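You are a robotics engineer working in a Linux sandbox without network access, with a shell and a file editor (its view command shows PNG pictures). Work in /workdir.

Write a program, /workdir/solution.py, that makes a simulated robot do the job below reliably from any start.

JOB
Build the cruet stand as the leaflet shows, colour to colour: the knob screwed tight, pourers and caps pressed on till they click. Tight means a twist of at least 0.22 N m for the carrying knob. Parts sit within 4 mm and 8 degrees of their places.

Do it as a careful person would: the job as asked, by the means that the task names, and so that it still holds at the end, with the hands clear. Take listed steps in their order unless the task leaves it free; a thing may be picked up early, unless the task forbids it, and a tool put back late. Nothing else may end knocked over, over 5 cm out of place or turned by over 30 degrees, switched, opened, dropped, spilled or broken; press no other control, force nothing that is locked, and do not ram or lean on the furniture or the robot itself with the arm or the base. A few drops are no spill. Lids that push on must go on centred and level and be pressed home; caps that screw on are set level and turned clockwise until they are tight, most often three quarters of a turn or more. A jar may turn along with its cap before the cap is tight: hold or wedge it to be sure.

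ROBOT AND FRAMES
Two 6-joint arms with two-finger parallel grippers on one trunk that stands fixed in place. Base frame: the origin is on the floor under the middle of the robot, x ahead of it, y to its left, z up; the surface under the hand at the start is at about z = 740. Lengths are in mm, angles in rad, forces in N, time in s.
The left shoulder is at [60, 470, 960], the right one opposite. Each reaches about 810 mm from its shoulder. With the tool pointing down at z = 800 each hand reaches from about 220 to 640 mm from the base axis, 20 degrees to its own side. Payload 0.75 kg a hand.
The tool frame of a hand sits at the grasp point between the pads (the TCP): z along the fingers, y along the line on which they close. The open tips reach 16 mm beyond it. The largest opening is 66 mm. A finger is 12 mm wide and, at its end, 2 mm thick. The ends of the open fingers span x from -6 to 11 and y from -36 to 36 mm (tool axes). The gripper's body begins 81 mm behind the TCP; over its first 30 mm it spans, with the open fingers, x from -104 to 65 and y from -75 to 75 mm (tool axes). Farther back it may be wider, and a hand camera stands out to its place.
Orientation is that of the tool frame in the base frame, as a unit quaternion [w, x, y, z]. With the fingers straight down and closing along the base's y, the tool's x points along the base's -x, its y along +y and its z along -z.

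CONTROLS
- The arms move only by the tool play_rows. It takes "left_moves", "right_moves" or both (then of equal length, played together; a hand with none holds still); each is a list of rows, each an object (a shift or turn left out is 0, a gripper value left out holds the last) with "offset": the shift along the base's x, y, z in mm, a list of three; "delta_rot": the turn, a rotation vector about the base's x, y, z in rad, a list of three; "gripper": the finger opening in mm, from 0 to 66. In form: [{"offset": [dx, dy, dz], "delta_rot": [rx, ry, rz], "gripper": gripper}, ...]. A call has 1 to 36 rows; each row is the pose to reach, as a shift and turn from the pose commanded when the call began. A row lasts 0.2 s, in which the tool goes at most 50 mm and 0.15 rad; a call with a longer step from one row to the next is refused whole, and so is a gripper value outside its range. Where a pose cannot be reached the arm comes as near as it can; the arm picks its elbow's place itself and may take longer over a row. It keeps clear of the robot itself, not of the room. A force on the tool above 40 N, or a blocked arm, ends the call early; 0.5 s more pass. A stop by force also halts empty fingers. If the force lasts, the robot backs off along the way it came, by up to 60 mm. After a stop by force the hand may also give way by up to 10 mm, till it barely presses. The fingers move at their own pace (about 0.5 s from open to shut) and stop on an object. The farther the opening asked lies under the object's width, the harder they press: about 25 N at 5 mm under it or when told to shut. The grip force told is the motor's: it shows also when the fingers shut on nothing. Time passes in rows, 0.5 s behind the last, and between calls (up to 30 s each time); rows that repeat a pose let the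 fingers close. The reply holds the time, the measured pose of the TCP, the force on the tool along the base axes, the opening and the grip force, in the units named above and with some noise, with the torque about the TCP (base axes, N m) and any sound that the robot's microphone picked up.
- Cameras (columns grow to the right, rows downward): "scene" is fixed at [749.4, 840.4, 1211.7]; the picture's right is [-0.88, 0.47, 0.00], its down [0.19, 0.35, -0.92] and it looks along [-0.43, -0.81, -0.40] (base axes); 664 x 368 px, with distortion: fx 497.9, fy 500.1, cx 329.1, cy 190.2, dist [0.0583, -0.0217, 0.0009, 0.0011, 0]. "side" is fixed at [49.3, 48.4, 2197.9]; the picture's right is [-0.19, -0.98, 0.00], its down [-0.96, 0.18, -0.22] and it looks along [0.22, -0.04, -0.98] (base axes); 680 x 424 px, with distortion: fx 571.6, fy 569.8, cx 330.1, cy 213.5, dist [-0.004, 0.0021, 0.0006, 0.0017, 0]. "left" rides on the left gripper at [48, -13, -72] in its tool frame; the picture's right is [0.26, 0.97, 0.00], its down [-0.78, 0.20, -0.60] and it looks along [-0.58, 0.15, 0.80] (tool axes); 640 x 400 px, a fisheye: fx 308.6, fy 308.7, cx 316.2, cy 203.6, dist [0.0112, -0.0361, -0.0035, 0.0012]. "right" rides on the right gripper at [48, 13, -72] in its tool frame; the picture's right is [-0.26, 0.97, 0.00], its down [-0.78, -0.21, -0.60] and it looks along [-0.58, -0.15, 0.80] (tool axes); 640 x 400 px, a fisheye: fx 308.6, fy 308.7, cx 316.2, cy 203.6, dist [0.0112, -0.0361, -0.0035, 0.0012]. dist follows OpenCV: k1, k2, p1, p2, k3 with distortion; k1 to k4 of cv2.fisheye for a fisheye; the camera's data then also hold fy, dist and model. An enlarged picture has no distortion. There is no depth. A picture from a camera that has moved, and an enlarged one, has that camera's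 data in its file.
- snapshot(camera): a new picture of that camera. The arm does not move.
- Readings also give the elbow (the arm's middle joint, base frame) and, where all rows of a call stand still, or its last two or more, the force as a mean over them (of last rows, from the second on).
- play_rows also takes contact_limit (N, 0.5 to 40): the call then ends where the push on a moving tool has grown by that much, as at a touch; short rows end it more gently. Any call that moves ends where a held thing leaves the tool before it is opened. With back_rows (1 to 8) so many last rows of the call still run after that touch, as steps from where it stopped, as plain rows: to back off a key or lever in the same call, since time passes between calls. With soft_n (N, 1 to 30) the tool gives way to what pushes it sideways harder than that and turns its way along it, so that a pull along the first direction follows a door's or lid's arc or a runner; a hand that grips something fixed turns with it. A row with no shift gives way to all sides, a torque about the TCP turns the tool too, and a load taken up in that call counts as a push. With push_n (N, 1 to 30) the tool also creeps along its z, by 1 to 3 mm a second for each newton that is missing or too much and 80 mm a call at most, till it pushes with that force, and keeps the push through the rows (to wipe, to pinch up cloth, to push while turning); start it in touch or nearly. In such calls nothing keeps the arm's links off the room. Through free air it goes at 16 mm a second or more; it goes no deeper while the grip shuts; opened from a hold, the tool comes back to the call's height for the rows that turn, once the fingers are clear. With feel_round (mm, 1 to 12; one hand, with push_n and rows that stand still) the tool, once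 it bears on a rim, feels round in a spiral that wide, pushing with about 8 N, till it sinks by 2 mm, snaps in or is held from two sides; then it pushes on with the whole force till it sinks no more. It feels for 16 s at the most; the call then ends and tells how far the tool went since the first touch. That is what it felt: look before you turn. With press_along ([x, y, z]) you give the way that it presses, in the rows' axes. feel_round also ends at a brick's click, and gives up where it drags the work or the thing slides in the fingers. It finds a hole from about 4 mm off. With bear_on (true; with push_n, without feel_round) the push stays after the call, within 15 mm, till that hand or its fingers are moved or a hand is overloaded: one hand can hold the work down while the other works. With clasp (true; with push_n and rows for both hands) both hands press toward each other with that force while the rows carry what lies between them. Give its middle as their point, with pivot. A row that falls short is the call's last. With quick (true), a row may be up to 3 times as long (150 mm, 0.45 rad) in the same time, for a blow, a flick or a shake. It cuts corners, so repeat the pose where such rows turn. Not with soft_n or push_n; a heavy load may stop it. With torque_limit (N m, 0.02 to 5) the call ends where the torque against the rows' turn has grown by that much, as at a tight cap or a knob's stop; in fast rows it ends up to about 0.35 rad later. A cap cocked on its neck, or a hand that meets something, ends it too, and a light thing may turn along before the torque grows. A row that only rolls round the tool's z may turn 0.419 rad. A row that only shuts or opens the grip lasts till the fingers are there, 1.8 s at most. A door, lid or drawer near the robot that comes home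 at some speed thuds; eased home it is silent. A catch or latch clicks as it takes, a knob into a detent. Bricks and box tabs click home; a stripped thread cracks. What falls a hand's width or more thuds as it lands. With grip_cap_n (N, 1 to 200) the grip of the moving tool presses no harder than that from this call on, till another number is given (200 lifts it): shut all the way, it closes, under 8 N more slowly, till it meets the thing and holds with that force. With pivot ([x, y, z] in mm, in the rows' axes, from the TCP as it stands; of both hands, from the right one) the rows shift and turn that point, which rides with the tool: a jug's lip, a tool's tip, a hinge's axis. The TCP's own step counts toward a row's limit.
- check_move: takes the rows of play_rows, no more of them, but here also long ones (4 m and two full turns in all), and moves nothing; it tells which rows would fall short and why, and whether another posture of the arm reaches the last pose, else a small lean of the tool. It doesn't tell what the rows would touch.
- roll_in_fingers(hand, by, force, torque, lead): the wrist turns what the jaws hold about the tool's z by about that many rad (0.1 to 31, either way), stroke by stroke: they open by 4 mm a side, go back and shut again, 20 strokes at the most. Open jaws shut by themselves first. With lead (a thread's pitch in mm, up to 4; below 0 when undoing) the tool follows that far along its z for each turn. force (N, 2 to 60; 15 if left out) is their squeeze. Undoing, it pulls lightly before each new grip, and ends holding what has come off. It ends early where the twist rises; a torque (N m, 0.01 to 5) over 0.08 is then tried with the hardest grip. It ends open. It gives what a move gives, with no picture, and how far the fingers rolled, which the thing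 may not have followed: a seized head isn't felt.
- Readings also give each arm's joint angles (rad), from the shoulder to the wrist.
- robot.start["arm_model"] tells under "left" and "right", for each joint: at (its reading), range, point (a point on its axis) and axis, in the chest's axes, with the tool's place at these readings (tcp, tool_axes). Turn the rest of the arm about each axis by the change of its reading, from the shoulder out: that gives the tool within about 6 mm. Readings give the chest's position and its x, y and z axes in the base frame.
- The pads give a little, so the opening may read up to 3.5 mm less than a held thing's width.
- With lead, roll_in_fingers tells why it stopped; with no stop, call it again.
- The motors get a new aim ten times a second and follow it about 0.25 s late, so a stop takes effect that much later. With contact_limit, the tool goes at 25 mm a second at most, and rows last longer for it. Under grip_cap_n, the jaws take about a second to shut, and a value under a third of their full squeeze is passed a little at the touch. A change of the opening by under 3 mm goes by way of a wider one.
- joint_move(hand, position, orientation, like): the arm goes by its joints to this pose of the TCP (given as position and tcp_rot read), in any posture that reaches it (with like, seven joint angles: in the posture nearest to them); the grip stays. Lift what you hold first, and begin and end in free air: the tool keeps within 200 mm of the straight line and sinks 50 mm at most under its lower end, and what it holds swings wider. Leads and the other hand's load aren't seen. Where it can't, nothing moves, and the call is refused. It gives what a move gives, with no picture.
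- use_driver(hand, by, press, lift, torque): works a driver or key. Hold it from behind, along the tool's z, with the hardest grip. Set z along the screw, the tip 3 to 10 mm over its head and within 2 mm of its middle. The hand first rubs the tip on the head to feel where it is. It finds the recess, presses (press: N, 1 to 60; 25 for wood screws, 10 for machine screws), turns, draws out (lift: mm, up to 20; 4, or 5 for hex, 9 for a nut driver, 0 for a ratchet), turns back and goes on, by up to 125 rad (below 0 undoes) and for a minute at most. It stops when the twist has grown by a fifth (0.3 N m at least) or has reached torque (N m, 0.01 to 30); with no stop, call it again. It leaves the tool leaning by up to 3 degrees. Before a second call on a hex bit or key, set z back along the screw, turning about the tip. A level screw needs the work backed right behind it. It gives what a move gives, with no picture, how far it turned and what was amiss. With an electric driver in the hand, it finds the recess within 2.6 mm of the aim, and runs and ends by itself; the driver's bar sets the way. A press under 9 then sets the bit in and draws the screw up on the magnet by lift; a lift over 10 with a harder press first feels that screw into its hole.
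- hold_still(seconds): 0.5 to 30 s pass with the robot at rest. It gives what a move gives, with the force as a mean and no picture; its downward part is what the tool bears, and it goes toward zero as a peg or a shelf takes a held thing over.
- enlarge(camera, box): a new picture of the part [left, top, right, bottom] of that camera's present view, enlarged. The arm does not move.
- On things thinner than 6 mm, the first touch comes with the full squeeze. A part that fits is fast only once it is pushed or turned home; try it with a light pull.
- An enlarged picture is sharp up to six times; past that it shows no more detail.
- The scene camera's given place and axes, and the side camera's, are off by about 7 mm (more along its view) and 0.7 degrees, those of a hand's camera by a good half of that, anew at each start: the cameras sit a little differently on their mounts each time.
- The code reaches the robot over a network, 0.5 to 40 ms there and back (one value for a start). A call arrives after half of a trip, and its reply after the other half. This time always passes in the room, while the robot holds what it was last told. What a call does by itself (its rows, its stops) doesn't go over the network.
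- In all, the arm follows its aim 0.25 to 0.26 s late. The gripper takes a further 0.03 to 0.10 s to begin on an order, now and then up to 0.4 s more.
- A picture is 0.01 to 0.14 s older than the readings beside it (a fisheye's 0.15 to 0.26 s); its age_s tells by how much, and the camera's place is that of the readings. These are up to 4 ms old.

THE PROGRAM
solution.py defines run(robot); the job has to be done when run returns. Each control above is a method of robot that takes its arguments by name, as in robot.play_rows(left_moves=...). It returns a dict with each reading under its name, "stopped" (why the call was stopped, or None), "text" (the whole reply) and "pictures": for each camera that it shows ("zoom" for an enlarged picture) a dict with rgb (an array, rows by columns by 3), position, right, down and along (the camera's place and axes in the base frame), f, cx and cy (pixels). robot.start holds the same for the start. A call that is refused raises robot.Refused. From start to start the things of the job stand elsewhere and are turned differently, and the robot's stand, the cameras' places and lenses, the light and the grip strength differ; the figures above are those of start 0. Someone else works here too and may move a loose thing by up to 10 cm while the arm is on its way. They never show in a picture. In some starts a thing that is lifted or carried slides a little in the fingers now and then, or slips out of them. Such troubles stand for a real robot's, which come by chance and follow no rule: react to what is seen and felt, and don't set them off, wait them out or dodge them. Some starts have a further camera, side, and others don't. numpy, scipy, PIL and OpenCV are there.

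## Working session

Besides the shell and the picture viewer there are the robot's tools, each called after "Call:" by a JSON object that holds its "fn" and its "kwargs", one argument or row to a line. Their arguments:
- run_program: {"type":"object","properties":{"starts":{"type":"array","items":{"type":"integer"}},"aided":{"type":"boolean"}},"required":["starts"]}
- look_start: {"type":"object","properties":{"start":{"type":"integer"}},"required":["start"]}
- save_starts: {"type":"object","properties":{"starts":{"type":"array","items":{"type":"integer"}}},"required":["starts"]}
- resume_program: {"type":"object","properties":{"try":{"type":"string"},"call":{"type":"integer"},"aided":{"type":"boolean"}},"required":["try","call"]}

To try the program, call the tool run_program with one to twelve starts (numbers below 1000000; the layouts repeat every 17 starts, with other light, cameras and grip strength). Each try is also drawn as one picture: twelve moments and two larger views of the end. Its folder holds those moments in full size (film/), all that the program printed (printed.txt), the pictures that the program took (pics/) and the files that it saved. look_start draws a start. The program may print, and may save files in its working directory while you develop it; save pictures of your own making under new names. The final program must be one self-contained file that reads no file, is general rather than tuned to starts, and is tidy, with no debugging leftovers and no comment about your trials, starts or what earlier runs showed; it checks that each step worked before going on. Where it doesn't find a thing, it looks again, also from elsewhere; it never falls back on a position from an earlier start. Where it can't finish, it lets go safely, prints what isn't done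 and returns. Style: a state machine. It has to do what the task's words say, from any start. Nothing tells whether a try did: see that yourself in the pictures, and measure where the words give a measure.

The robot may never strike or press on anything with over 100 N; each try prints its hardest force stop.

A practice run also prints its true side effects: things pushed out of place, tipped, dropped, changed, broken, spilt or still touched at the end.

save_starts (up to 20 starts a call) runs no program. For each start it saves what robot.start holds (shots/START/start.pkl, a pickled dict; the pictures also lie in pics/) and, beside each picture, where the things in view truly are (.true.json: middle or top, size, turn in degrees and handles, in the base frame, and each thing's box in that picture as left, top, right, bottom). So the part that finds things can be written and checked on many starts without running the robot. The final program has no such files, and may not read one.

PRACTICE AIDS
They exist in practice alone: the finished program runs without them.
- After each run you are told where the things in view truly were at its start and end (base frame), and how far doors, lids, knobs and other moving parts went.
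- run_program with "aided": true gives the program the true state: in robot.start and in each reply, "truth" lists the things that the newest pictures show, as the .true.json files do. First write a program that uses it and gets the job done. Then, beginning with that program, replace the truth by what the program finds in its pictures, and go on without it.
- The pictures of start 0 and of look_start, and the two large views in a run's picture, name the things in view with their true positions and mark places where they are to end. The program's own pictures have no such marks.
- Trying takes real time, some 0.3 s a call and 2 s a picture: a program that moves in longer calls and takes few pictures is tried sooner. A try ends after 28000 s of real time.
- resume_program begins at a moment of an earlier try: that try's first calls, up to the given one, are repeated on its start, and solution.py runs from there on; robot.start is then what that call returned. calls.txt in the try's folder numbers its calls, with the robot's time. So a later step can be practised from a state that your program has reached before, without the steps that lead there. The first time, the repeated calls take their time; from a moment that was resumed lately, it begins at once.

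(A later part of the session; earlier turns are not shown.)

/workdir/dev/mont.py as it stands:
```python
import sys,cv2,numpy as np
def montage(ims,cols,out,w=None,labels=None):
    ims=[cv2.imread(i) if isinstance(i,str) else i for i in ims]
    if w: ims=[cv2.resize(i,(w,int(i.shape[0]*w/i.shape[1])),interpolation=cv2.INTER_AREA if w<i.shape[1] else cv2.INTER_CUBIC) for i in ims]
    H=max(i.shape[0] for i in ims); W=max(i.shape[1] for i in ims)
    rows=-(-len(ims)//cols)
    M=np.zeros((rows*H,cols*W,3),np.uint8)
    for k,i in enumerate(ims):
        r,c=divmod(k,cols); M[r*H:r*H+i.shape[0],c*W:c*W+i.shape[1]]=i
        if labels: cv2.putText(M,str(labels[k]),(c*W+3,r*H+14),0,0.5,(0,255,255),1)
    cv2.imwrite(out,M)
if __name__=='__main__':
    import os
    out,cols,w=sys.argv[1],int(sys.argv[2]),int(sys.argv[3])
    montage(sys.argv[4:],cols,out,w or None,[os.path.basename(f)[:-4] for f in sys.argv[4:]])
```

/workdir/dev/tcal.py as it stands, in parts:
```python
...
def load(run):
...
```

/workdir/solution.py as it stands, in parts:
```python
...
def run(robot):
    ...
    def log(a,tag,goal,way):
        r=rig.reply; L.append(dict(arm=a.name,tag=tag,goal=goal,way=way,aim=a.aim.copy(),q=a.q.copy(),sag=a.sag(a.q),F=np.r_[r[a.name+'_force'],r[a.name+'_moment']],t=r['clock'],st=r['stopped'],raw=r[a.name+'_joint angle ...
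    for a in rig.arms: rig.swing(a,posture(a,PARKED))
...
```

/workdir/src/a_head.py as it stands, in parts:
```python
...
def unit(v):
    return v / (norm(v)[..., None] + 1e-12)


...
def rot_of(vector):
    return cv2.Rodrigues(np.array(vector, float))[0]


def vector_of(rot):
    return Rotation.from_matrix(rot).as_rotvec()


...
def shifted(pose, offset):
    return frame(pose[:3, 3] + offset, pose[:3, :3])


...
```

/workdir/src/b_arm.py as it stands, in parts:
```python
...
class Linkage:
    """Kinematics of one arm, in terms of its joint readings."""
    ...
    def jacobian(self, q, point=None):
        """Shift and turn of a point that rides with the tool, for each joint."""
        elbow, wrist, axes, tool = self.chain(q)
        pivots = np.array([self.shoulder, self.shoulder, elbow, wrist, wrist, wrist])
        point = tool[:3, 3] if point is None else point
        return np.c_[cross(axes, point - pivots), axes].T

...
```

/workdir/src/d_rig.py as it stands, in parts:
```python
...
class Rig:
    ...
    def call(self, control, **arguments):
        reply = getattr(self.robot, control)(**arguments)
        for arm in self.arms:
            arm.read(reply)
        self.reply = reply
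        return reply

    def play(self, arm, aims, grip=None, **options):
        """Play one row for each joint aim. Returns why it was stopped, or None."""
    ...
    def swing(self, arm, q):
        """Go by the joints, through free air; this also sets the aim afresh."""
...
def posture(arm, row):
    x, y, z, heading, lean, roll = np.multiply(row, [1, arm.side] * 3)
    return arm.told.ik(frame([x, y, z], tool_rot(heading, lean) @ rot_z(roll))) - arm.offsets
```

```bash
cd /workdir/dev && cat > f1.py <<'EOF'
from lib import *
np.set_printoptions(precision=1)
L=pickle.load(open('../runs/008_start171/fine.pkl','rb'))
for l in L[:44]:
    K=Linkage([60,470*(1 if l['arm']=='left' else -1),960])
    print(l['tag'][:2],l['way'].round().astype(int),'lag',(l['aim']+l['sag']-l['q'])*1e3,'err',(l['q']-l['goal'])*1e3,(K.fk(l['q'])-K.fk(l['goal']))[:3,3], l['F'][:3])
EOF
python f1.py
```

```text
mo [ 1 -1  1 -1  1  1] lag [  5.3 -16.   10.7   0.1   2.5   3.9] err [-1.1  4.1 -0.8 -3.5 -0.   3.6] [-0.5 -1.  -2.2] [ 10.  -12.8   0.7]
h1 [ 1 -1  1 -1  1  1] lag [  5.  -15.9  10.6   1.7   2.5   3.9] err [-0.8  4.  -0.7 -5.1 -0.1  3.6] [-0.5 -0.9 -2.1] [  9.5 -12.   -0.7]
h2 [ 1 -1  1 -1  1  1] lag [  4.5 -14.7   8.9   1.8   2.7   3.8] err [-0.3  2.7  1.1 -5.2 -0.2  3.7] [-0.5 -0.5 -2.1] [  7.1 -11.   -0.2]
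mo [ 1  1 -1 -1  1  1] lag [ 4.8  9.  -2.8  3.6 -3.  -0.6] err [-0.6  3.1 -7.2 -6.9  5.5  8.1] [-0.3 -1.4  0.6] [-11.4   9.4  -3.5]
mo [-1  1 -1  1  1 -1] lag [-7.3 11.2 -7.   7.1 -2.4 -8.5] err [ 3.1  0.8 -3.  -3.6  4.8  1. ] [1.1 1.1 0.1] [-7.8 11.7 -2.9]
mo [-1 -1  1  1 -1  1] lag [ -3.6 -14.3  13.1  -5.8  -7.   12.1] err [-0.6  2.3 -3.1  9.2  4.5 -4.6] [ 0.5  0.3 -0.7] [ 11.5 -11.7   1.6]
h1 [-1 -1  1  1 -1  1] lag [ -3.1 -13.5  12.5  -6.9  -7.1  12.2] err [-1.1  1.5 -2.5 10.2  4.5 -4.7] [ 0.3  0.3 -0.5] [ 10.4 -11.1   0.8]
mo [ 1  1 -1 -1  1  1] lag [ 5.3 11.7 -9.3 -1.9  6.7  3.8] err [-1.1  0.3 -0.7 -1.5 -4.2  3.7] [-0.2 -1.1  0.7] [-9.   7.5 -2.1]
mo [ 1 -1  1  1 -1  1] lag [  2.2 -17.8  18.4   9.6  -9.   -3.9] err [ 2.   5.9 -8.4 -6.2  6.5 11.4] [ 1.2 -0.5 -0.8] [ 10.3 -12.5   0.6]
mo [-1  1  1  1 -1 -1] lag [ -4.9  12.8   9.    0.6  -2.4 -10.2] err [ 0.7 -0.8  1.   2.8 -0.1  2.7] [0.4 0.6 0.1] [ 2.7 -0.3  5.1]
h1 [-1  1  1  1 -1 -1] lag [ -4.9  11.6   9.4   0.6  -2.1 -10.2] err [ 0.7  0.4  0.6  2.8 -0.4  2.7] [ 0.5  0.5 -0.5] [ 2.5 -0.6  4.3]
h2 [-1  1  1  1 -1 -1] lag [ -4.7  11.5   7.7   0.6  -1.4 -10.1] err [ 0.5  0.5  2.3  2.8 -1.1  2.6] [ 0.3  0.6 -1.2] [1.7 0.6 3.3]
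mo [-1  1 -1 -1  1 -1] lag [ -2.8  13.6 -10.3  -4.4   1.7  -0.1] err [ 0.4 -1.6  0.3  1.   0.8 -7.4] [0.1 0.4 0.7] [-7.8 11.5 -2. ]
mo [ 0 -1  1 -1 -1  1] lag [  0.9 -16.7  15.2  -7.6  -8.6   9.8] err [-0.2  4.7 -5.2  4.1  6.1 -2.3] [ 0.5 -0.2 -1.5] [ 12.1 -12.8  -0.2]
mo [-1  0  1  1 -1 -1] lag [-6.2 -5.8  6.6  1.1 -2.1 -4.9] err [ 2.   0.3  3.4  2.3 -0.4 -2.6] [ 0.7  1.4 -1.6] [ 8.2 -6.7 -0.1]
h1 [-1  0  1  1 -1 -1] lag [-6.  -5.8  6.6  0.9 -2.2 -4.2] err [ 1.8  0.2  3.4  2.5 -0.3 -3.3] [ 0.6  1.4 -1.6] [ 6.2 -5.8  0.2]
mo [-1  1 -1  1  1 -1] lag [-5.1 11.1 -3.7 -4.2 -2.1 -0.2] err [ 0.9  0.9 -6.3  7.6  4.6 -7.3] [1.4 0.4 1.5] [-6.1  8.7 -1.3]
mo [-1  1 -1 -1  1  1] lag [ -4.8  12.7 -10.4  -2.5   3.5   7.9] err [ 0.6 -0.7  0.4 -0.8 -1.  -0.4] [0.2 0.2 0.4] [-10.3  12.4  -4.4]
mo [ 0 -1  1  1 -1  1] lag [  1.4 -14.7  11.2   4.9  -1.7  -1.3] err [-0.3  2.7 -1.2 -1.5 -0.8  8.8] [ 0.  -0.6 -1.1] [  9.9 -13.6   0.4]
h1 [ 0 -1  1  1 -1  1] lag [  1.1 -14.6  11.    0.9  -1.8  -0.8] err [-0.   2.6 -1.   2.5 -0.7  8.3] [ 0.5 -0.2 -1.1] [  8.6 -10.    0.2]
h2 [ 0 -1  1  1 -1  1] lag [  0.9 -12.7   9.5   1.1  -3.5  -0.8] err [0.2 0.7 0.5 2.3 1.  8.3] [ 0.2  0.4 -0.8] [ 7.7 -9.1 -0.4]
mo [ 1 -1  1 -1  1 -1] lag [  5.3 -14.5   7.   -5.2   5.6  -3. ] err [-1.1  2.5  3.   1.8 -3.1 -4.5] [-0.4 -0.3 -2.4] [ 11.3 -13.2   1.6]
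mo [ 1  1  1  1 -1 -1] lag [ 5.5 11.1  9.6  3.7 -4.6 -4.8] err [-1.3  0.9  0.4 -0.4  2.1 -2.7] [-0.6 -0.1 -0.9] [-0.5 -0.5  3.5]
h1 [ 1  1  1  1 -1 -1] lag [ 4.8 10.6  9.3  3.9 -4.1 -4.9] err [-0.6  1.4  0.7 -0.5  1.6 -2.6] [-0.3  0.1 -1.3] [0.1 0.8 2.9]
h2 [ 1  1  1  1 -1 -1] lag [ 3.8 10.8  7.2  4.3 -3.4 -4.4] err [ 0.4  1.2  2.7 -0.9  0.9 -3.1] [-0.1  0.7 -2. ] [-1.4  0.2  3.1]
mo [ 1  1 -1 -1  0  1] lag [ 6.8  6.6 -3.5 -9.8 -4.1  9.6] err [-2.6 -0.3 -6.4  6.3  4.3 -2.1] [ 0.1 -1.   3.1] [-8.2 10.1 -2.3]
mo [ 1 -1  1 -1 -1  1] lag [  7.6 -16.6  14.9  -8.1 -10.4   7.6] err [-3.4  4.6 -4.9  4.7  7.8 -0.1] [-0.4 -0.8 -1. ] [  5.6 -11.6  -0.1]
mo [-1  1  1  1  1 -1] lag [-4.7 11.3  8.2  3.4  4.5 -8.9] err [ 0.5  0.7  1.8 -0.  -2.   1.4] [ 0.   0.1 -1. ] [2.  0.  4.9]
h1 [-1  1  1  1  1 -1] lag [-4.5 11.1  7.9  1.5  4.7 -7.6] err [ 0.3  0.9  2.1  1.9 -2.2  0.1] [ 0.1  0.1 -1.1] [ 1.  -0.5  3.9]
mo [-1 -1  1  1 -1 -1] lag [ -5.4 -14.8  12.    0.4  -6.1  -2.6] err [ 1.2  2.9 -2.   3.   3.5 -4.9] [ 1.1  0.8 -0.9] [  9.8 -12.4  -0.2]
mo [ 1 -1  1 -1 -1 -1] lag [  7.8 -12.4   7.1  -9.8  -5.    1.1] err [-3.6  0.4  2.9  6.4  2.4 -8.6] [-1.3 -0.3 -1.1] [  8.6 -14.2   0.2]
mo [-1  1 -1  1  1  1] lag [-5.4  7.5 -5.3  5.2  0.  -1.7] err [ 1.2 -0.9 -4.7 -2.6  2.5  9.2] [0.8 0.2 2. ] [-4.7  8.3 -2.7]
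h1 [-1  1 -1  1  1  1] lag [-5.3  7.5 -5.1  5.2  0.  -1.7] err [ 1.1 -0.8 -4.8 -2.6  2.5  9.2] [0.7 0.1 2.1] [-4.4  8.4 -2.2]
h2 [-1  1 -1  1  1  1] lag [-5.   7.6 -3.6  5.  -1.6 -1.2] err [ 0.8 -0.9 -6.4 -2.5  4.1  8.7] [0.8 0.  2.7] [-4.2  8.6 -2. ]
mo [-1  1 -1  1  1 -1] lag [-5.2 12.3 -8.8 -3.6  0.1 -2.8] err [ 1.  -0.3 -1.2  7.   2.4 -4.7] [1.2 0.9 1.1] [-5.  10.5 -1.4]
mo [ 1 -1 -1 -1  1  1] lag [  5.9 -16.2  -4.4   0.4  -5.    2.3] err [-1.7  4.2 -5.6 -3.8  7.4  5.2] [-0.5 -0.6 -1.1] [-0.5  0.  -7.5]
mo [ 1 -1  1  1 -1 -1] lag [  4.2 -16.1  16.5   9.8  -5.8 -19.4] err [ 0.   4.2 -6.5 -6.4  3.3 11.9] [ 0.3 -0.9 -0.5] [  7.4 -13.9   1.4]
h1 [ 1 -1  1  1 -1 -1] lag [  4.1 -15.9  16.4   9.8  -5.9 -19.4] err [ 0.1  4.  -6.4 -6.4  3.4 11.9] [ 0.3 -0.8 -0.5] [  8.6 -13.    1.3]
mo [ 1  1 -1 -1  1  1] lag [  3.8  12.8 -12.2  -4.3   2.4   4.4] err [ 0.4 -0.8  2.2  0.9  0.   3.1] [ 0.   0.6 -0.4] [-8.5 11.7 -3.2]
mo [-1 -1  1 -1  1 -1] lag [ -3.8 -16.1  10.   -7.3   3.4  -0.7] err [-0.4  4.1 -0.1  3.9 -0.9 -6.8] [ 0.4 -0.4 -2. ] [  9.4 -12.6   1.3]
mo [ 1 -1  1  1 -1 -1] lag [  6.5 -15.3  13.3   1.5  -7.8  -3.6] err [-2.3  3.3 -3.3  1.8  5.3 -3.9] [-0.4 -0.6 -0.8] [  9.2 -13.8   2.2]
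h1 [ 1 -1  1  1 -1 -1] lag [  6.3 -14.4  12.5   0.9  -6.5  -3.5] err [-2.1  2.5 -2.5  2.5  4.  -4. ] [-0.3 -0.5 -0.5] [  6.4 -11.5   1.6]
h2 [ 1 -1  1  1 -1 -1] lag [  6.  -13.9  11.7   0.6  -6.4  -2.8] err [-1.8  2.  -1.7  2.8  3.9 -4.7] [-0.3 -0.3 -0.5] [  6.2 -10.9   1.8]
mo [ 1  1 -1 -1  1 -1] lag [  3.8  13.8 -12.   -0.4   5.2  -3.2] err [ 0.4 -1.8  2.  -2.9 -2.7 -4.3] [-0.4 -0.   0.2] [-7.2 10.9 -2.4]
```

```bash
cd /workdir/dev && cat > f2.py <<'EOF'
from lib import *
np.set_printoptions(precision=1)
L=pickle.load(open('../runs/008_start171/fine.pkl','rb')); p=None
for l in L[:60]:
    K=Linkage([60,470*(1 if l['arm']=='left' else -1),960])
    J=K.jacobian(l['q']); J[:3]/=1000; tau=-J.T@l['F']
    dr=lambda a,b: vector_of(K.fk(a)[:3,:3]@K.fk(b)[:3,:3].T)*1e3
    if p is not None and l['tag']=='move': print(l['way'].round().astype(int),'cmd',dr(l['aim'],p['aim']),'err',dr(l['q'],l['goal']),'tau',np.array2string(tau,precision=2))
    p=l
EOF
python f2.py
```

```text
[ 1  1 -1 -1  1  1] cmd [-5.7  3.1 -2.1] err [ 0.1  1.3 -5.2] tau [ 1.1  -1.17 -4.22  0.14 -2.4   0.05]
[-1  1 -1  1  1 -1] cmd [-7.2 -9.   5. ] err [0.1 3.9 3. ] tau [-1.16 -0.69 -3.63 -0.3  -2.12 -0.11]
[-1 -1  1  1 -1  1] cmd [ 14.4 -34.4 -24.9] err [ 6.4 -1.7  0.9] tau [-0.6  -0.28  3.51  0.07  2.19  0.17]
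[ 1  1 -1 -1  1  1] cmd [-9.  59.7 15.7] err [-2.6 -4.1 -3.2] tau [ 1.04 -0.61 -3.1   0.18 -1.91  0.06]
[ 1 -1  1  1 -1  1] cmd [  6.6 -37.3  -5.4] err [ 4.4  0.7 -4.6] tau [ 0.35 -0.84  3.18  0.12  2.07  0.07]
[-1  1  1  1 -1 -1] cmd [ 2.1 20.6 16.3] err [ 3.2 -3.5 -1.7] tau [-1.05  2.82  2.46 -0.21  0.84 -0.06]
[-1  1 -1 -1  1 -1] cmd [-9.1 13.4  7.1] err [-3.3  3.1  5.1] tau [-1.03 -0.42 -3.53 -0.32 -2.06 -0.15]
[ 0 -1  1 -1 -1  1] cmd [-15.7 -14.6  -9.9] err [5.7 2.1 0.2] tau [-0.37 -1.23  3.22  0.04  2.09  0.08]
[-1  0  1  1 -1 -1] cmd [ 15.1 -11.2  -7. ] err [2.6 2.  3.1] tau [-0.95 -0.6   2.04 -0.21  1.35 -0.09]
[-1  1 -1  1  1 -1] cmd [-18.6  14.3  22.5] err [ 0.7 -2.   4.4] tau [-0.63 -0.38 -2.71 -0.15 -1.76 -0.08]
[-1  1 -1 -1  1  1] cmd [ 22.2   2.5 -24.2] err [-1.7  0.   0.9] tau [-0.2  -1.55 -4.61  0.16 -2.65  0.17]
[ 0 -1  1  1 -1  1] cmd [ -2.8 -36.3  -3.5] err [ 4.  -3.4 -5.9] tau [ 0.76 -0.85  3.19  0.24  2.2   0.12]
[ 1 -1  1 -1  1 -1] cmd [-10.5  38.2  29.7] err [0.8 2.7 1.5] tau [ 0.14 -0.18  3.79 -0.2   2.35 -0.2 ]
[ 1  1  1  1 -1 -1] cmd [  3.1 -54.5 435.5] err [0.4 2.3 1.9] tau [ 0.38  1.89  1.35 -0.23  0.23 -0.04]
[ 1  1 -1 -1  0  1] cmd [-29.6  18.4  -6.5] err [-0.7 -7.   0.1] tau [-0.43 -0.42 -3.36  0.58 -1.97  0.08]
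[ 1 -1  1 -1 -1  1] cmd [-8.5  8.4 -2. ] err [ 7.9 -1.2  0.5] tau [ 2.13 -1.05  2.28  0.03  1.92  0.05]
[-1  1  1  1  1 -1] cmd [39.7 -2.5  4.5] err [ 1.6  0.4 -1.7] tau [-0.7   2.81  2.31 -0.58  0.54 -0.07]
[-1 -1  1  1 -1 -1] cmd [-16.3 -30.5 -28. ] err [1.2 0.5 6. ] tau [ 0.62 -1.3   2.83 -0.42  2.02 -0.05]
[ 1 -1  1 -1 -1 -1] cmd [-31.5  27.3  24.8] err [1.8 0.1 1.8] tau [ 1.88 -1.08  3.23 -0.3   2.4  -0.08]
[-1  1 -1  1  1  1] cmd [ 31.2 -16.1 -14.7] err [ 2.3 -2.9 -2.3] tau [-1.09 -0.82 -2.88  0.45 -1.63  0.05]
[-1  1 -1  1  1 -1] cmd [-21.6  -1.7  31.8] err [ 0.5 -4.7  4.1] tau [-1.84 -0.14 -2.85  0.21 -2.15 -0.07]
[ 1 -1 -1 -1  1  1] cmd [ -3.5   2.9 -11.6] err [5.8 3.3 0.4] tau [ 0.26 -4.24 -3.06  0.74 -0.51  0.06]
[ 1 -1  1  1 -1 -1] cmd [-1.6 -5.2 -1.9] err [ 5.6  1.3 -3.9] tau [ 2.05 -0.58  3.25 -0.27  2.45 -0.07]
[ 1  1 -1 -1  1  1] cmd [24.  21.6 -3.3] err [ 3.9 -0.9 -1.7] tau [-0.99 -0.88 -3.92  0.57 -2.54  0.09]
[-1 -1  1 -1  1 -1] cmd [-7.1 14.   5.1] err [0.1 0.6 2.8] tau [ 0.83 -0.45  3.37 -0.62  2.54 -0.15]
[ 1 -1  1  1 -1 -1] cmd [ -6.4 -25.5 -14.4] err [1.9 1.2 3.2] tau [ 1.22 -0.1   3.83 -0.5   2.52 -0.05]
[ 1  1 -1 -1  1 -1] cmd [ 9.4 21.2 25.9] err [-6.3  3.   1.9] tau [-0.91 -0.47 -3.43  0.44 -2.08 -0.07]
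[ 1 -1  1 -1 -1  1] cmd [  68.5   45.1 -513.4] err [ 1.9 -3.5 -1.1] tau [-0.51  0.07  2.86  0.66  1.17  0.09]
[ 0 -1  1  1  1 -1] cmd [ 22.3  29.  -27.8] err [-1.9  0.3  1.3] tau [-1.11 -0.18  2.26  0.27  1.49 -0.05]
[-1 -1  1 -1 -1 -1] cmd [-12.6 -22.9  47.4] err [-0.5  0.7  4.2] tau [-1.1   0.05  2.53  0.09  1.35 -0.2 ]
[ 1  1 -1 -1  1  1] cmd [ -5.6   8.5 -36.7] err [ 3.4  4.5 -2.6] tau [ 1.14 -0.4  -2.89 -0.45 -1.35  0.04]
[-1  1  1 -1 -1  1] cmd [ 4.1 13.4  2.2] err [ 0.3  6.9 -5.4] tau [-0.15  0.55  1.15  0.3   0.22  0.02]
[-1 -1  1  1 -1 -1] cmd [  0.3 -16.2  13.5] err [0.8 1.4 1.4] tau [-1.54 -0.31  2.34  0.14  1.5  -0.09]
[ 1  1  1 -1  1  1] cmd [ -2.5  12.  -15.7] err [ 0.1 10.8 -0.8] tau [0.38 0.55 1.11 0.42 0.08 0.08]
[-1 -1 -1  1 -1 -1] cmd [  5.5 -24.5  11.2] err [-3.1 -4.2 -1.8] tau [ 0.14 -1.98 -2.68 -0.64 -0.35 -0.03]
[ 1 -1  1  1  1  1] cmd [ 12.8   3.6 -13.3] err [ 1.8 -1.7 -5. ] tau [-0.55 -0.12  2.76  0.63  1.41  0.09]
[ 1  1 -1 -1  1 -1] cmd [-36.1  38.4  18.7] err [ 0.6  9.1 -2. ] tau [ 1.4  -0.45 -2.95 -0.7  -1.5  -0.23]
```

```bash
cd /workdir && cat > dev/exp_fine.py <<'EOF'
import sys; sys.path.insert(0,'/workdir/dev')
from lib import *
def run(robot):
    rig=Rig(robot); L=[]; rng=np.random.default_rng(1); S=int(os.getcwd().split('start')[1])
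    def log(a,tag,goal,way):
        r=rig.reply; L.append(dict(arm=a.name,tag=tag,goal=goal,way=way,aim=a.aim.copy(),q=a.q.copy(),sag=a.sag(a.q),F=np.r_[r[a.name+'_force'],r[a.name+'_moment']],t=r['clock'],st=r['stopped'],raw=r[a.name+'_joint angles'],pos=r[a.name+'_position']))
    for a in rig.arms: rig.swing(a,posture(a,PARKED))
    a=rig.arms[S%2]
    for row in [(470,0,1010,-.85,.85,0)]:
        rig.swing(a,posture(a,row)); T0=a.tool
        for A0,A1,n,rep in [(1,1,8,1),(1.4,1.,8,1),(1.8,1.1,8,1),(2.4,1.2,8,1),(1.4,.8,6,2)]:
            for k in range(9):
                d=rng.normal(size=3); d=unit(d)*rng.choice([1,2,5]); T=shifted(a.tool,d-.3*(a.tool-T0)[:3,3]); T[:3,:3]=rot_of(rng.normal(size=3)*.01)@T0[:3,:3]
                goal=a.ik(T); way=np.sign(goal-a.q)
                amp=np.r_[np.repeat(np.linspace(A0,A1,n)*(-1)**np.arange(n),rep),0]
                rig.play(a,[goal-a.sag(goal)+s*JOINT_PLAY for s in amp]); log(a,(A0,A1,n,rep),goal,way)
    pickle.dump(L,open('fine.pkl','wb'))
EOF
cp dev/exp_fine.py solution.py; cat > dev/f3.py <<'EOF'
from lib import *
np.set_printoptions(precision=2)
for f in sys.argv[1:]:
  L=pickle.load(open(f,'rb'))
  for tag in dict.fromkeys(l['tag'] for l in L):
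    M=[l for l in L if l['tag']==tag]; K=Linkage([60,470*(1 if M[0]['arm']=='left' else -1),960])
    e=np.array([l['q']-l['goal'] for l in M])*1e3; w=np.array([l['way'] for l in M]); c=np.array([(K.fk(l['q'])-K.fk(l['goal']))[:3,3] for l in M])
    print(tag,'short',(-(e-e.mean(0))*w).mean(0),'sd',e.std(0),'cart',c.mean(0),c.std(0),'F',np.std([l['F'][:3] for l in M],0))
EOF
```

```text
(no output)
```

Call:
{"fn": "run_program", "kwargs": {
  "starts": [171,188],
  "aided": true
}}

```text
start 171: the program crashed; ended at 67 s after 31 calls; force stops 0; side effects: none; picture: runs/009_start171/film.png
truly, at the start (base frame, mm): cruet stand middle [513.0, 20.0, 823.0], turned -8.0 degrees; olive oil cruet middle [496.0, 464.0, 802.0], turned 67.0 degrees; sesame oil cruet middle [295.0, 231.0, 802.0], turned 53.0 degrees; wine vinegar cruet middle [609.0, 407.0, 810.0], turned -128.0 degrees; cider vinegar cruet middle [489.0, 229.0, 810.0], turned 24.0 degrees; beech column middle [516.0, 295.0, 799.0], turned -90.0 degrees; neck guard middle [534.0, -200.0, 756.0], turned -90.0 degrees; beech collar middle [333.0, 90.0, 746.0], turned 33.0 degrees; brass washer middle [371.0, 295.0, 757.0], turned -90.0 degrees; carrying knob middle [381.0, 415.0, 782.0], turned 50.0 degrees; green pourer middle [486.0, -380.0, 768.0], turned -69.0 degrees; yellow pourer middle [302.0, -78.0, 768.0], turned -150.0 degrees; red pourer middle [301.0, -382.0, 768.0], turned -130.0 degrees; blue pourer middle [290.0, -273.0, 768.0], turned 45.0 degrees; green dust cap middle [403.0, -122.0, 757.0], turned -39.0 degrees; yellow dust cap middle [369.0, -389.0, 749.0], turned 107.0 degrees
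truly, at the end (base frame, mm): cruet stand middle [513.0, 20.0, 823.0], turned -8.0 degrees; olive oil cruet middle [496.0, 464.0, 802.0], turned 67.0 degrees; sesame oil cruet middle [295.0, 231.0, 802.0], turned 53.0 degrees; wine vinegar cruet middle [609.0, 407.0, 810.0], turned -128.0 degrees; cider vinegar cruet middle [489.0, 229.0, 810.0], turned 24.0 degrees; beech column middle [516.0, 295.0, 799.0], turned -90.0 degrees; neck guard middle [534.0, -200.0, 756.0], turned -90.0 degrees; beech collar middle [333.0, 90.0, 746.0], turned 33.0 degrees; brass washer middle [371.0, 295.0, 757.0], turned -90.0 degrees; carrying knob middle [381.0, 415.0, 782.0], turned 50.0 degrees; green pourer middle [486.0, -380.0, 768.0], turned -69.0 degrees; yellow pourer middle [302.0, -78.0, 768.0], turned -150.0 degrees; red pourer middle [301.0, -382.0, 768.0], turned -130.0 degrees; blue pourer middle [290.0, -273.0, 768.0], turned 45.0 degrees; green dust cap middle [403.0, -122.0, 757.0], turned -39.0 degrees; yellow dust cap middle [369.0, -389.0, 749.0], turned 107.0 degrees
Traceback (most recent call last):
  File "solution.py", line 16, in run
    rig.play(a,[goal-a.sag(goal)+s*JOINT_PLAY for s in amp]); log(a,(A0,A1,n,rep),goal,way)
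    ~~~~~~~~^^^^^^^^^^^^^^^^^^^^^^^^^^^^^^^^^^^^^^^^^^^^^^^^
  File "/tmp/lib_2889.py", line 863, in play
    reply = self.call("play_rows", **{arm.name + "_moves": rows}, **options)
  File "/tmp/lib_2889.py", line 847, in call
    reply = getattr(self.robot, control)(**arguments)
Refused: row 2 steps farther than a row can; nothing moved

start 188: the program crashed; ended at 68 s after 31 calls; force stops 0; side effects: none; picture: runs/009_start188/film.png
truly, at the start (base frame, mm): cruet stand middle [513.0, 20.0, 823.0], turned -8.0 degrees; olive oil cruet middle [496.0, 464.0, 802.0], turned 67.0 degrees; sesame oil cruet middle [295.0, 231.0, 802.0], turned 53.0 degrees; wine vinegar cruet middle [609.0, 407.0, 810.0], turned -128.0 degrees; cider vinegar cruet middle [489.0, 229.0, 810.0], turned 24.0 degrees; beech column middle [516.0, 295.0, 799.0], turned -90.0 degrees; neck guard middle [534.0, -200.0, 756.0], turned -90.0 degrees; beech collar middle [333.0, 90.0, 746.0], turned 33.0 degrees; brass washer middle [371.0, 295.0, 757.0], turned -90.0 degrees; carrying knob middle [381.0, 415.0, 782.0], turned 50.0 degrees; green pourer middle [486.0, -380.0, 768.0], turned -69.0 degrees; yellow pourer middle [302.0, -78.0, 768.0], turned -150.0 degrees; red pourer middle [301.0, -382.0, 768.0], turned -130.0 degrees; blue pourer middle [290.0, -273.0, 768.0], turned 45.0 degrees; green dust cap middle [403.0, -122.0, 757.0], turned -39.0 degrees; yellow dust cap middle [369.0, -389.0, 749.0], turned 107.0 degrees
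truly, at the end (base frame, mm): cruet stand middle [513.0, 20.0, 823.0], turned -8.0 degrees; olive oil cruet middle [496.0, 464.0, 802.0], turned 67.0 degrees; sesame oil cruet middle [295.0, 231.0, 802.0], turned 53.0 degrees; wine vinegar cruet middle [609.0, 407.0, 810.0], turned -128.0 degrees; cider vinegar cruet middle [489.0, 229.0, 810.0], turned 24.0 degrees; beech column middle [516.0, 295.0, 799.0], turned -90.0 degrees; neck guard middle [534.0, -200.0, 756.0], turned -90.0 degrees; beech collar middle [333.0, 90.0, 746.0], turned 33.0 degrees; brass washer middle [371.0, 295.0, 757.0], turned -90.0 degrees; carrying knob middle [381.0, 415.0, 782.0], turned 50.0 degrees; green pourer middle [486.0, -380.0, 768.0], turned -69.0 degrees; yellow pourer middle [302.0, -78.0, 768.0], turned -150.0 degrees; red pourer middle [301.0, -382.0, 768.0], turned -130.0 degrees; blue pourer middle [290.0, -273.0, 768.0], turned 45.0 degrees; green dust cap middle [403.0, -122.0, 757.0], turned -39.0 degrees; yellow dust cap middle [369.0, -389.0, 749.0], turned 107.0 degrees
Traceback (most recent call last):
  File "solution.py", line 16, in run
    rig.play(a,[goal-a.sag(goal)+s*JOINT_PLAY for s in amp]); log(a,(A0,A1,n,rep),goal,way)
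    ~~~~~~~~^^^^^^^^^^^^^^^^^^^^^^^^^^^^^^^^^^^^^^^^^^^^^^^^
  File "/tmp/lib_2881.py", line 863, in play
    reply = self.call("play_rows", **{arm.name + "_moves": rows}, **options)
  File "/tmp/lib_2881.py", line 847, in call
    reply = getattr(self.robot, control)(**arguments)
Refused: row 2 steps farther than a row can; nothing moved
```

```bash
cd /workdir/dev && python f3.py ../runs/009*/fine.pkl
```

```text
Traceback (most recent call last):
  File "/workdir/dev/f3.py", line 4, in <module>
    L=pickle.load(open(f,'rb'))
                  ~~~~^^^^^^^^
FileNotFoundError: [Errno 2] No such file or directory: '../runs/009*/fine.pkl'
```

```bash
cd /workdir && sed -i 's/(2.4,1.2,8,1),/(1.6,.4,8,1),/; s/^    a=rig.arms\[S%2\]/    pass/; s/for row in \[(470,0,1010,-.85,.85,0)\]:/for a,row in zip(rig.arms,[(470,0,1010,-.85,.85,0),(480,30,1000,-.5,.95,0)]):/; s/^    pickle.dump/        rig.swing(a,posture(a,PARKED))\n    pickle.dump/' dev/exp_fine.py && cp dev/exp_fine.py solution.py
```

```text
(no output)
```

Call:
{"fn": "run_program", "kwargs": {
  "starts": [171],
  "aided": true
}}

```text
start 171: the program ran to its end; ended at 234 s after 96 calls; force stops 0; side effects: none; picture: runs/010_start171/film.png
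truly, at the start (base frame, mm): cruet stand middle [513.0, 20.0, 823.0], turned -8.0 degrees; olive oil cruet middle [496.0, 464.0, 802.0], turned 67.0 degrees; sesame oil cruet middle [295.0, 231.0, 802.0], turned 53.0 degrees; wine vinegar cruet middle [609.0, 407.0, 810.0], turned -128.0 degrees; cider vinegar cruet middle [489.0, 229.0, 810.0], turned 24.0 degrees; beech column middle [516.0, 295.0, 799.0], turned -90.0 degrees; neck guard middle [534.0, -200.0, 756.0], turned -90.0 degrees; beech collar middle [333.0, 90.0, 746.0], turned 33.0 degrees; brass washer middle [371.0, 295.0, 757.0], turned -90.0 degrees; carrying knob middle [381.0, 415.0, 782.0], turned 50.0 degrees; green pourer middle [486.0, -380.0, 768.0], turned -69.0 degrees; yellow pourer middle [302.0, -78.0, 768.0], turned -150.0 degrees; red pourer middle [301.0, -382.0, 768.0], turned -130.0 degrees; blue pourer middle [290.0, -273.0, 768.0], turned 45.0 degrees; green dust cap middle [403.0, -122.0, 757.0], turned -39.0 degrees; yellow dust cap middle [369.0, -389.0, 749.0], turned 107.0 degrees
truly, at the end (base frame, mm): cruet stand middle [513.0, 20.0, 823.0], turned -8.0 degrees; olive oil cruet middle [496.0, 464.0, 802.0], turned 67.0 degrees; sesame oil cruet middle [295.0, 231.0, 802.0], turned 53.0 degrees; wine vinegar cruet middle [609.0, 407.0, 810.0], turned -128.0 degrees; cider vinegar cruet middle [489.0, 229.0, 810.0], turned 24.0 degrees; beech column middle [516.0, 295.0, 799.0], turned -90.0 degrees; neck guard middle [534.0, -200.0, 756.0], turned -90.0 degrees; beech collar middle [333.0, 90.0, 746.0], turned 33.0 degrees; brass washer middle [371.0, 295.0, 757.0], turned -90.0 degrees; carrying knob middle [381.0, 415.0, 782.0], turned 50.0 degrees; green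 pourer middle [486.0, -380.0, 768.0], turned -69.0 degrees; yellow pourer middle [302.0, -78.0, 768.0], turned -150.0 degrees; red pourer middle [301.0, -382.0, 768.0], turned -130.0 degrees; blue pourer middle [290.0, -273.0, 768.0], turned 45.0 degrees; green dust cap middle [403.0, -122.0, 757.0], turned -39.0 degrees; yellow dust cap middle [369.0, -389.0, 749.0], turned 107.0 degrees
```

```bash
cd /workdir/dev && python f3.py ../runs/010*/fine.pkl
```

```text
(1, 1, 8, 1) short [ 2.49  3.89  1.89 -0.44  0.35  1.04] sd [3.   4.72 3.84 7.67 4.06 5.82] cart [-0.1  -0.36  0.55] [1.42 1.72 2.46] F [3.36 3.9  1.22]
(1.4, 1.0, 8, 1) short [ 2.54  3.23 -0.32  1.91  0.18  1.47] sd [3.16 4.16 4.67 7.78 3.92 6.57] cart [0.49 0.14 0.49] [1.12 1.61 3.04] F [3.25 3.69 1.67]
(1.8, 1.1, 8, 1) short [ 1.57  2.61  0.33 -0.19  0.49  0.54] sd [2.76 3.48 3.38 6.84 3.21 7.28] cart [-0.17  0.02 -0.16] [1.31 1.31 2.05] F [2.99 3.54 1.28]
(1.6, 0.4, 8, 1) short [ 2.89  2.26  0.32 -1.19  0.3  -1.15] sd [3.2  3.46 4.18 7.16 3.36 7.11] cart [0.43 0.2  0.69] [1.58 1.98 2.12] F [3.11 4.57 1.23]
(1.4, 0.8, 6, 2) short [ 0.1  -0.23  0.28 -1.71 -0.11 -2.29] sd [1.18 2.96 4.87 6.1  2.41 6.47] cart [ 0.25 -0.03  0.1 ] [0.64 1.45 1.74] F [1.9  3.22 1.05]
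```

```bash
cd /workdir/dev && cat > f4.py <<'EOF'
from lib import *
np.set_printoptions(precision=1)
L=pickle.load(open('../runs/010_start171/fine.pkl','rb')); p=None
for l in L[17:27]+L[35:45]+L[80:90]:
    K=Linkage([60,470*(1 if l['arm']=='left' else -1),960])
    dr=lambda a,b: vector_of(K.fk(a)[:3,:3]@K.fk(b)[:3,:3].T)*1e3
    if p is not None and p['tag']==l['tag']: print(l['tag'][3],'dgoal',(l['goal']-p['q'])*1e3,'err',(l['q']-l['goal'])*1e3,'rot',dr(l['q'],l['goal']),'pos',(K.fk(l['q'])-K.fk(l['goal']))[:3,3],round(l['t']-p['t'],1))
    p=l
EOF
python f4.py; sed -n 10,12p ../runs/010_start171/calls.txt
```

```text
1 dgoal [  6.   -7.7  21.2 -24.3 -22.5 -12.9] err [-0.1  4.5 -5.3 -2.3  3.6  4. ] rot [ 2.5  1.3 -2.4] pos [ 0.3 -0.8 -1. ] 2.3
1 dgoal [-13.8  -3.8  -7.7  45.9  14.7 -39.5] err [-0.7  3.7 -1.3 11.2  0.4 -8.1] rot [ 5.3 -2.   2.3] pos [ 0.8  0.1 -1.7] 2.3
1 dgoal [-12.4   2.1   7.5  43.9 -27.9 -65.9] err [-0.9 -0.2 -2.8  3.1 -1.6 -5.3] rot [-4.3 -2.2  1.8] pos [ 0.3 -0.7  1.6] 2.3
1 dgoal [  7.9   0.5 -26.2 -43.   46.1  48.9] err [-4.6  0.4  2.4  1.  -2.8 -5.5] rot [-2.1  2.5 -1.1] pos [-2.1 -1.7 -0.9] 2.3
1 dgoal [  4.   -9.7  30.4  -2.9 -35.8  14.5] err [ 1.2  4.  -3.2 -0.6  6.3 -4.3] rot [3.  7.5 4.2] pos [ 0.5  0.5 -2. ] 2.3
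1 dgoal [  7.2  20.6 -39.4 -19.4  31.3  21.3] err [-0.4 -4.8 -2.6 -9.9  3.8  5.2] rot [-6.5  2.  -2. ] pos [-1.1 -0.6  3.6] 2.3
1 dgoal [ -3.9 -11.8   4.   17.5  23.4 -20.3] err [-1.3  7.2 -2.6  1.4  0.7 -9.5] rot [0.3 7.7 4.8] pos [ 0.  -1.1 -3.4] 2.4
1 dgoal [  2.7 -12.2  35.5 -19.4 -45.6  45.2] err [-1.5  6.8 -6.9 -4.9  5.5  0.9] rot [ 1.5  6.7 -1.2] pos [-0.4 -1.7 -2. ] 2.4
2 dgoal [  7.2  -0.9   0.5 -46.8   0.5  19. ] err [ 0.5 -1.2  4.4 -7.4 -6.8  5.3] rot [-4.9 -0.1 -1.1] pos [-0.3 -0.2 -0.2] 3.2
2 dgoal [-14.6 -16.6  30.9  72.2 -13.9 -59.8] err [-0.3 -0.4  7.6  9.5 -3.7 -6.5] rot [ 5.5 -1.1  1.8] pos [-0.1  1.3 -2.6] 3.1
2 dgoal [  2.5 -12.8  28.2 -15.6 -22.1   8.5] err [-1.2 -3.1 -5.6 -7.1  2.3  3.9] rot [-7.4 -1.2 -2. ] pos [-0.6 -1.4  4. ] 3.1
2 dgoal [  4.9   9.2 -19.1 -29.4  15.   42.1] err [-1.1  3.  -3.   2.3 -3.3  1. ] rot [-0.5 -4.4 -2.1] pos [ 0.4 -1.2 -0. ] 3.2
2 dgoal [ -4.8   2.4  -6.5  42.5   3.9 -51.2] err [ -1.7   6.2  -6.1 -10.7   0.4   4.6] rot [-4.2  5.6 -2.3] pos [-0.6 -2.5 -1.2] 3.2
2 dgoal [  5.3 -10.2  10.9 -18.4  16.   42.8] err [-0.7  3.5 -5.8 -1.2  2.3  0.6] rot [-0.5  0.5 -0.9] pos [ 0.3 -1.2  0.1] 3.1
2 dgoal [ 6.   1.6  2.  -9.5 -8.6 -2. ] err [-2.1  3.7 -5.9  2.7 -0.4 -2.7] rot [-1.5 -2.1 -0.9] pos [ 0.2 -1.7  0.4] 3.1
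2 dgoal [ -7.    1.1   3.3  56.9 -10.1 -60.4] err [ -0.7   7.8 -10.2  -0.2   0.1   0.2] rot [-1.8 -1.5 -0.8] pos [ 1.2 -2.1 -0.3] 3.1
2 dgoal [ -16.6  -22.2   15.1  109.6  -19.1 -109.2] err [-1.4  4.4 -6.1  1.1 -1.6 -6. ] rot [-1.1 -3.1  2.9] pos [1.4 0.9 0.1] 3.1
2 dgoal [ -0.2  14.4  -3.4 -57.5 -18.4  74.6] err [ 0.2 -0.8  2.6 -8.5 -0.8  7.6] rot [-0.3 -2.5 -1. ] pos [ 0.1 -0.4 -0. ] 3.1
2 dgoal [  3.6   6.3 -20.8  46.5  36.7 -29.8] err [  0.4   2.4  -4.    5.9   1.  -14.1] rot [-6.1 -1.6  6.3] pos [ 0.   0.9 -0.2] 3.1
2 dgoal [ -7.7 -10.2  25.7   3.  -34.3   1.5] err [ 2.1  7.5 -5.9 -0.5  1.8 -2.1] rot [-4.3  0.2  2.3] pos [ 0.1  1.8 -2.1] 3.1
2 dgoal [-3.6 -4.5  4.4 -3.3 -5.   2.7] err [-0.3  1.8  1.4 -0.9  1.3  1.4] rot [-2.9  2.3 -1.7] pos [ 0.1 -0.5 -1.8] 3.1
2 dgoal [ 13.   -3.5  15.5 -79.8   7.7 102.1] err [  0.4   5.3  -8.4  10.6   1.4 -14.6] rot [-3.   0.8  4.5] pos [ 0.4  1.7 -0.4] 3.1
2 dgoal [ 10.9  11.2 -18.2 -40.8  20.3  22.9] err [ 0.7 -0.7 -7.5 -8.4  2.1  7.2] rot [ 5.8 -8.2 -2.3] pos [1.2 1.  4.1] 3.2
2 dgoal [ -8.9 -23.3  25.9  77.5 -24.3 -79.8] err [ 2.4  3.2 -3.8  7.2 -0.1 -7.9] rot [-1.   1.9  4.8] pos [-0.9  1.9 -0.7] 3.2
10 20.9 s play_rows
11 23.2 s play_rows
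12 25.6 s play_rows
```

```bash
cd /workdir && cat > dev/exp_fine.py <<'EOF'
import sys; sys.path.insert(0,'/workdir/dev')
from lib import *
def run(robot):
    rig=Rig(robot); out=open('log.txt','w'); np.set_printoptions(precision=1)
    for a in rig.arms: rig.swing(a,posture(a,PARKED))
    a=rig.arms[0]; rig.swing(a,posture(a,(470,0,1090,-.6,.85,0))); last=[a.tool,a.q]
    def log(tag):
        T=a.tool; r=rig.reply; print(tag,'dp',(T-last[0])[:3,3],'dr',vector_of(T[:3,:3]@last[0][:3,:3].T)*1e3,'dq',(a.q-last[1])*1e3,r['left_force'],r['left_moment'],file=out,flush=True); last[:]=T,a.q
    def go(dz,n=1,**k): rig.call('play_rows',left_moves=[{'offset':[0,0,-dz*(i+1)/n]} for i in range(n)]+[{'offset':[0,0,-dz]}],**k); log(f'{dz}/{n}')
    go(30,4)
    for k in range(5): go(0)
    for k in range(8): go(.3)
    for k in range(8): go(1)
    for k in range(6): go(4)
    for k in range(5): go(10,3)
    for k in range(5): go(2,contact_limit=30)
    print(rig.reply['text'],file=out)
    T=a.fk(posture(a,(470,0,1090,-.6,.85,0)))
    for dz in [0,30,31,32,33,34,35,36]: rig.swing(a,a.ik(shifted(T,-dz*UP))); log('jm')
EOF
cp dev/exp_fine.py solution.py
```

```text
(no output)
```

Call:
{"fn": "run_program", "kwargs": {
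  "starts": [171],
  "aided": true
}}

```text
start 171: the program ran to its end; ended at 48 s after 49 calls; force stops 0; side effects: none; picture: runs/011_start171/film.png
truly, at the start (base frame, mm): cruet stand middle [513.0, 20.0, 823.0], turned -8.0 degrees; olive oil cruet middle [496.0, 464.0, 802.0], turned 67.0 degrees; sesame oil cruet middle [295.0, 231.0, 802.0], turned 53.0 degrees; wine vinegar cruet middle [609.0, 407.0, 810.0], turned -128.0 degrees; cider vinegar cruet middle [489.0, 229.0, 810.0], turned 24.0 degrees; beech column middle [516.0, 295.0, 799.0], turned -90.0 degrees; neck guard middle [534.0, -200.0, 756.0], turned -90.0 degrees; beech collar middle [333.0, 90.0, 746.0], turned 33.0 degrees; brass washer middle [371.0, 295.0, 757.0], turned -90.0 degrees; carrying knob middle [381.0, 415.0, 782.0], turned 50.0 degrees; green pourer middle [486.0, -380.0, 768.0], turned -69.0 degrees; yellow pourer middle [302.0, -78.0, 768.0], turned -150.0 degrees; red pourer middle [301.0, -382.0, 768.0], turned -130.0 degrees; blue pourer middle [290.0, -273.0, 768.0], turned 45.0 degrees; green dust cap middle [403.0, -122.0, 757.0], turned -39.0 degrees; yellow dust cap middle [369.0, -389.0, 749.0], turned 107.0 degrees
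truly, at the end (base frame, mm): cruet stand middle [513.0, 20.0, 823.0], turned -8.0 degrees; olive oil cruet middle [496.0, 464.0, 802.0], turned 67.0 degrees; sesame oil cruet middle [295.0, 231.0, 802.0], turned 53.0 degrees; wine vinegar cruet middle [609.0, 407.0, 810.0], turned -128.0 degrees; cider vinegar cruet middle [489.0, 229.0, 810.0], turned 24.0 degrees; beech column middle [516.0, 295.0, 799.0], turned -90.0 degrees; neck guard middle [534.0, -200.0, 756.0], turned -90.0 degrees; beech collar middle [333.0, 90.0, 746.0], turned 33.0 degrees; brass washer middle [371.0, 295.0, 757.0], turned -90.0 degrees; carrying knob middle [381.0, 415.0, 782.0], turned 50.0 degrees; green pourer middle [486.0, -380.0, 768.0], turned -69.0 degrees; yellow pourer middle [302.0, -78.0, 768.0], turned -150.0 degrees; red pourer middle [301.0, -382.0, 768.0], turned -130.0 degrees; blue pourer middle [290.0, -273.0, 768.0], turned 45.0 degrees; green dust cap middle [403.0, -122.0, 757.0], turned -39.0 degrees; yellow dust cap middle [369.0, -389.0, 749.0], turned 107.0 degrees
```

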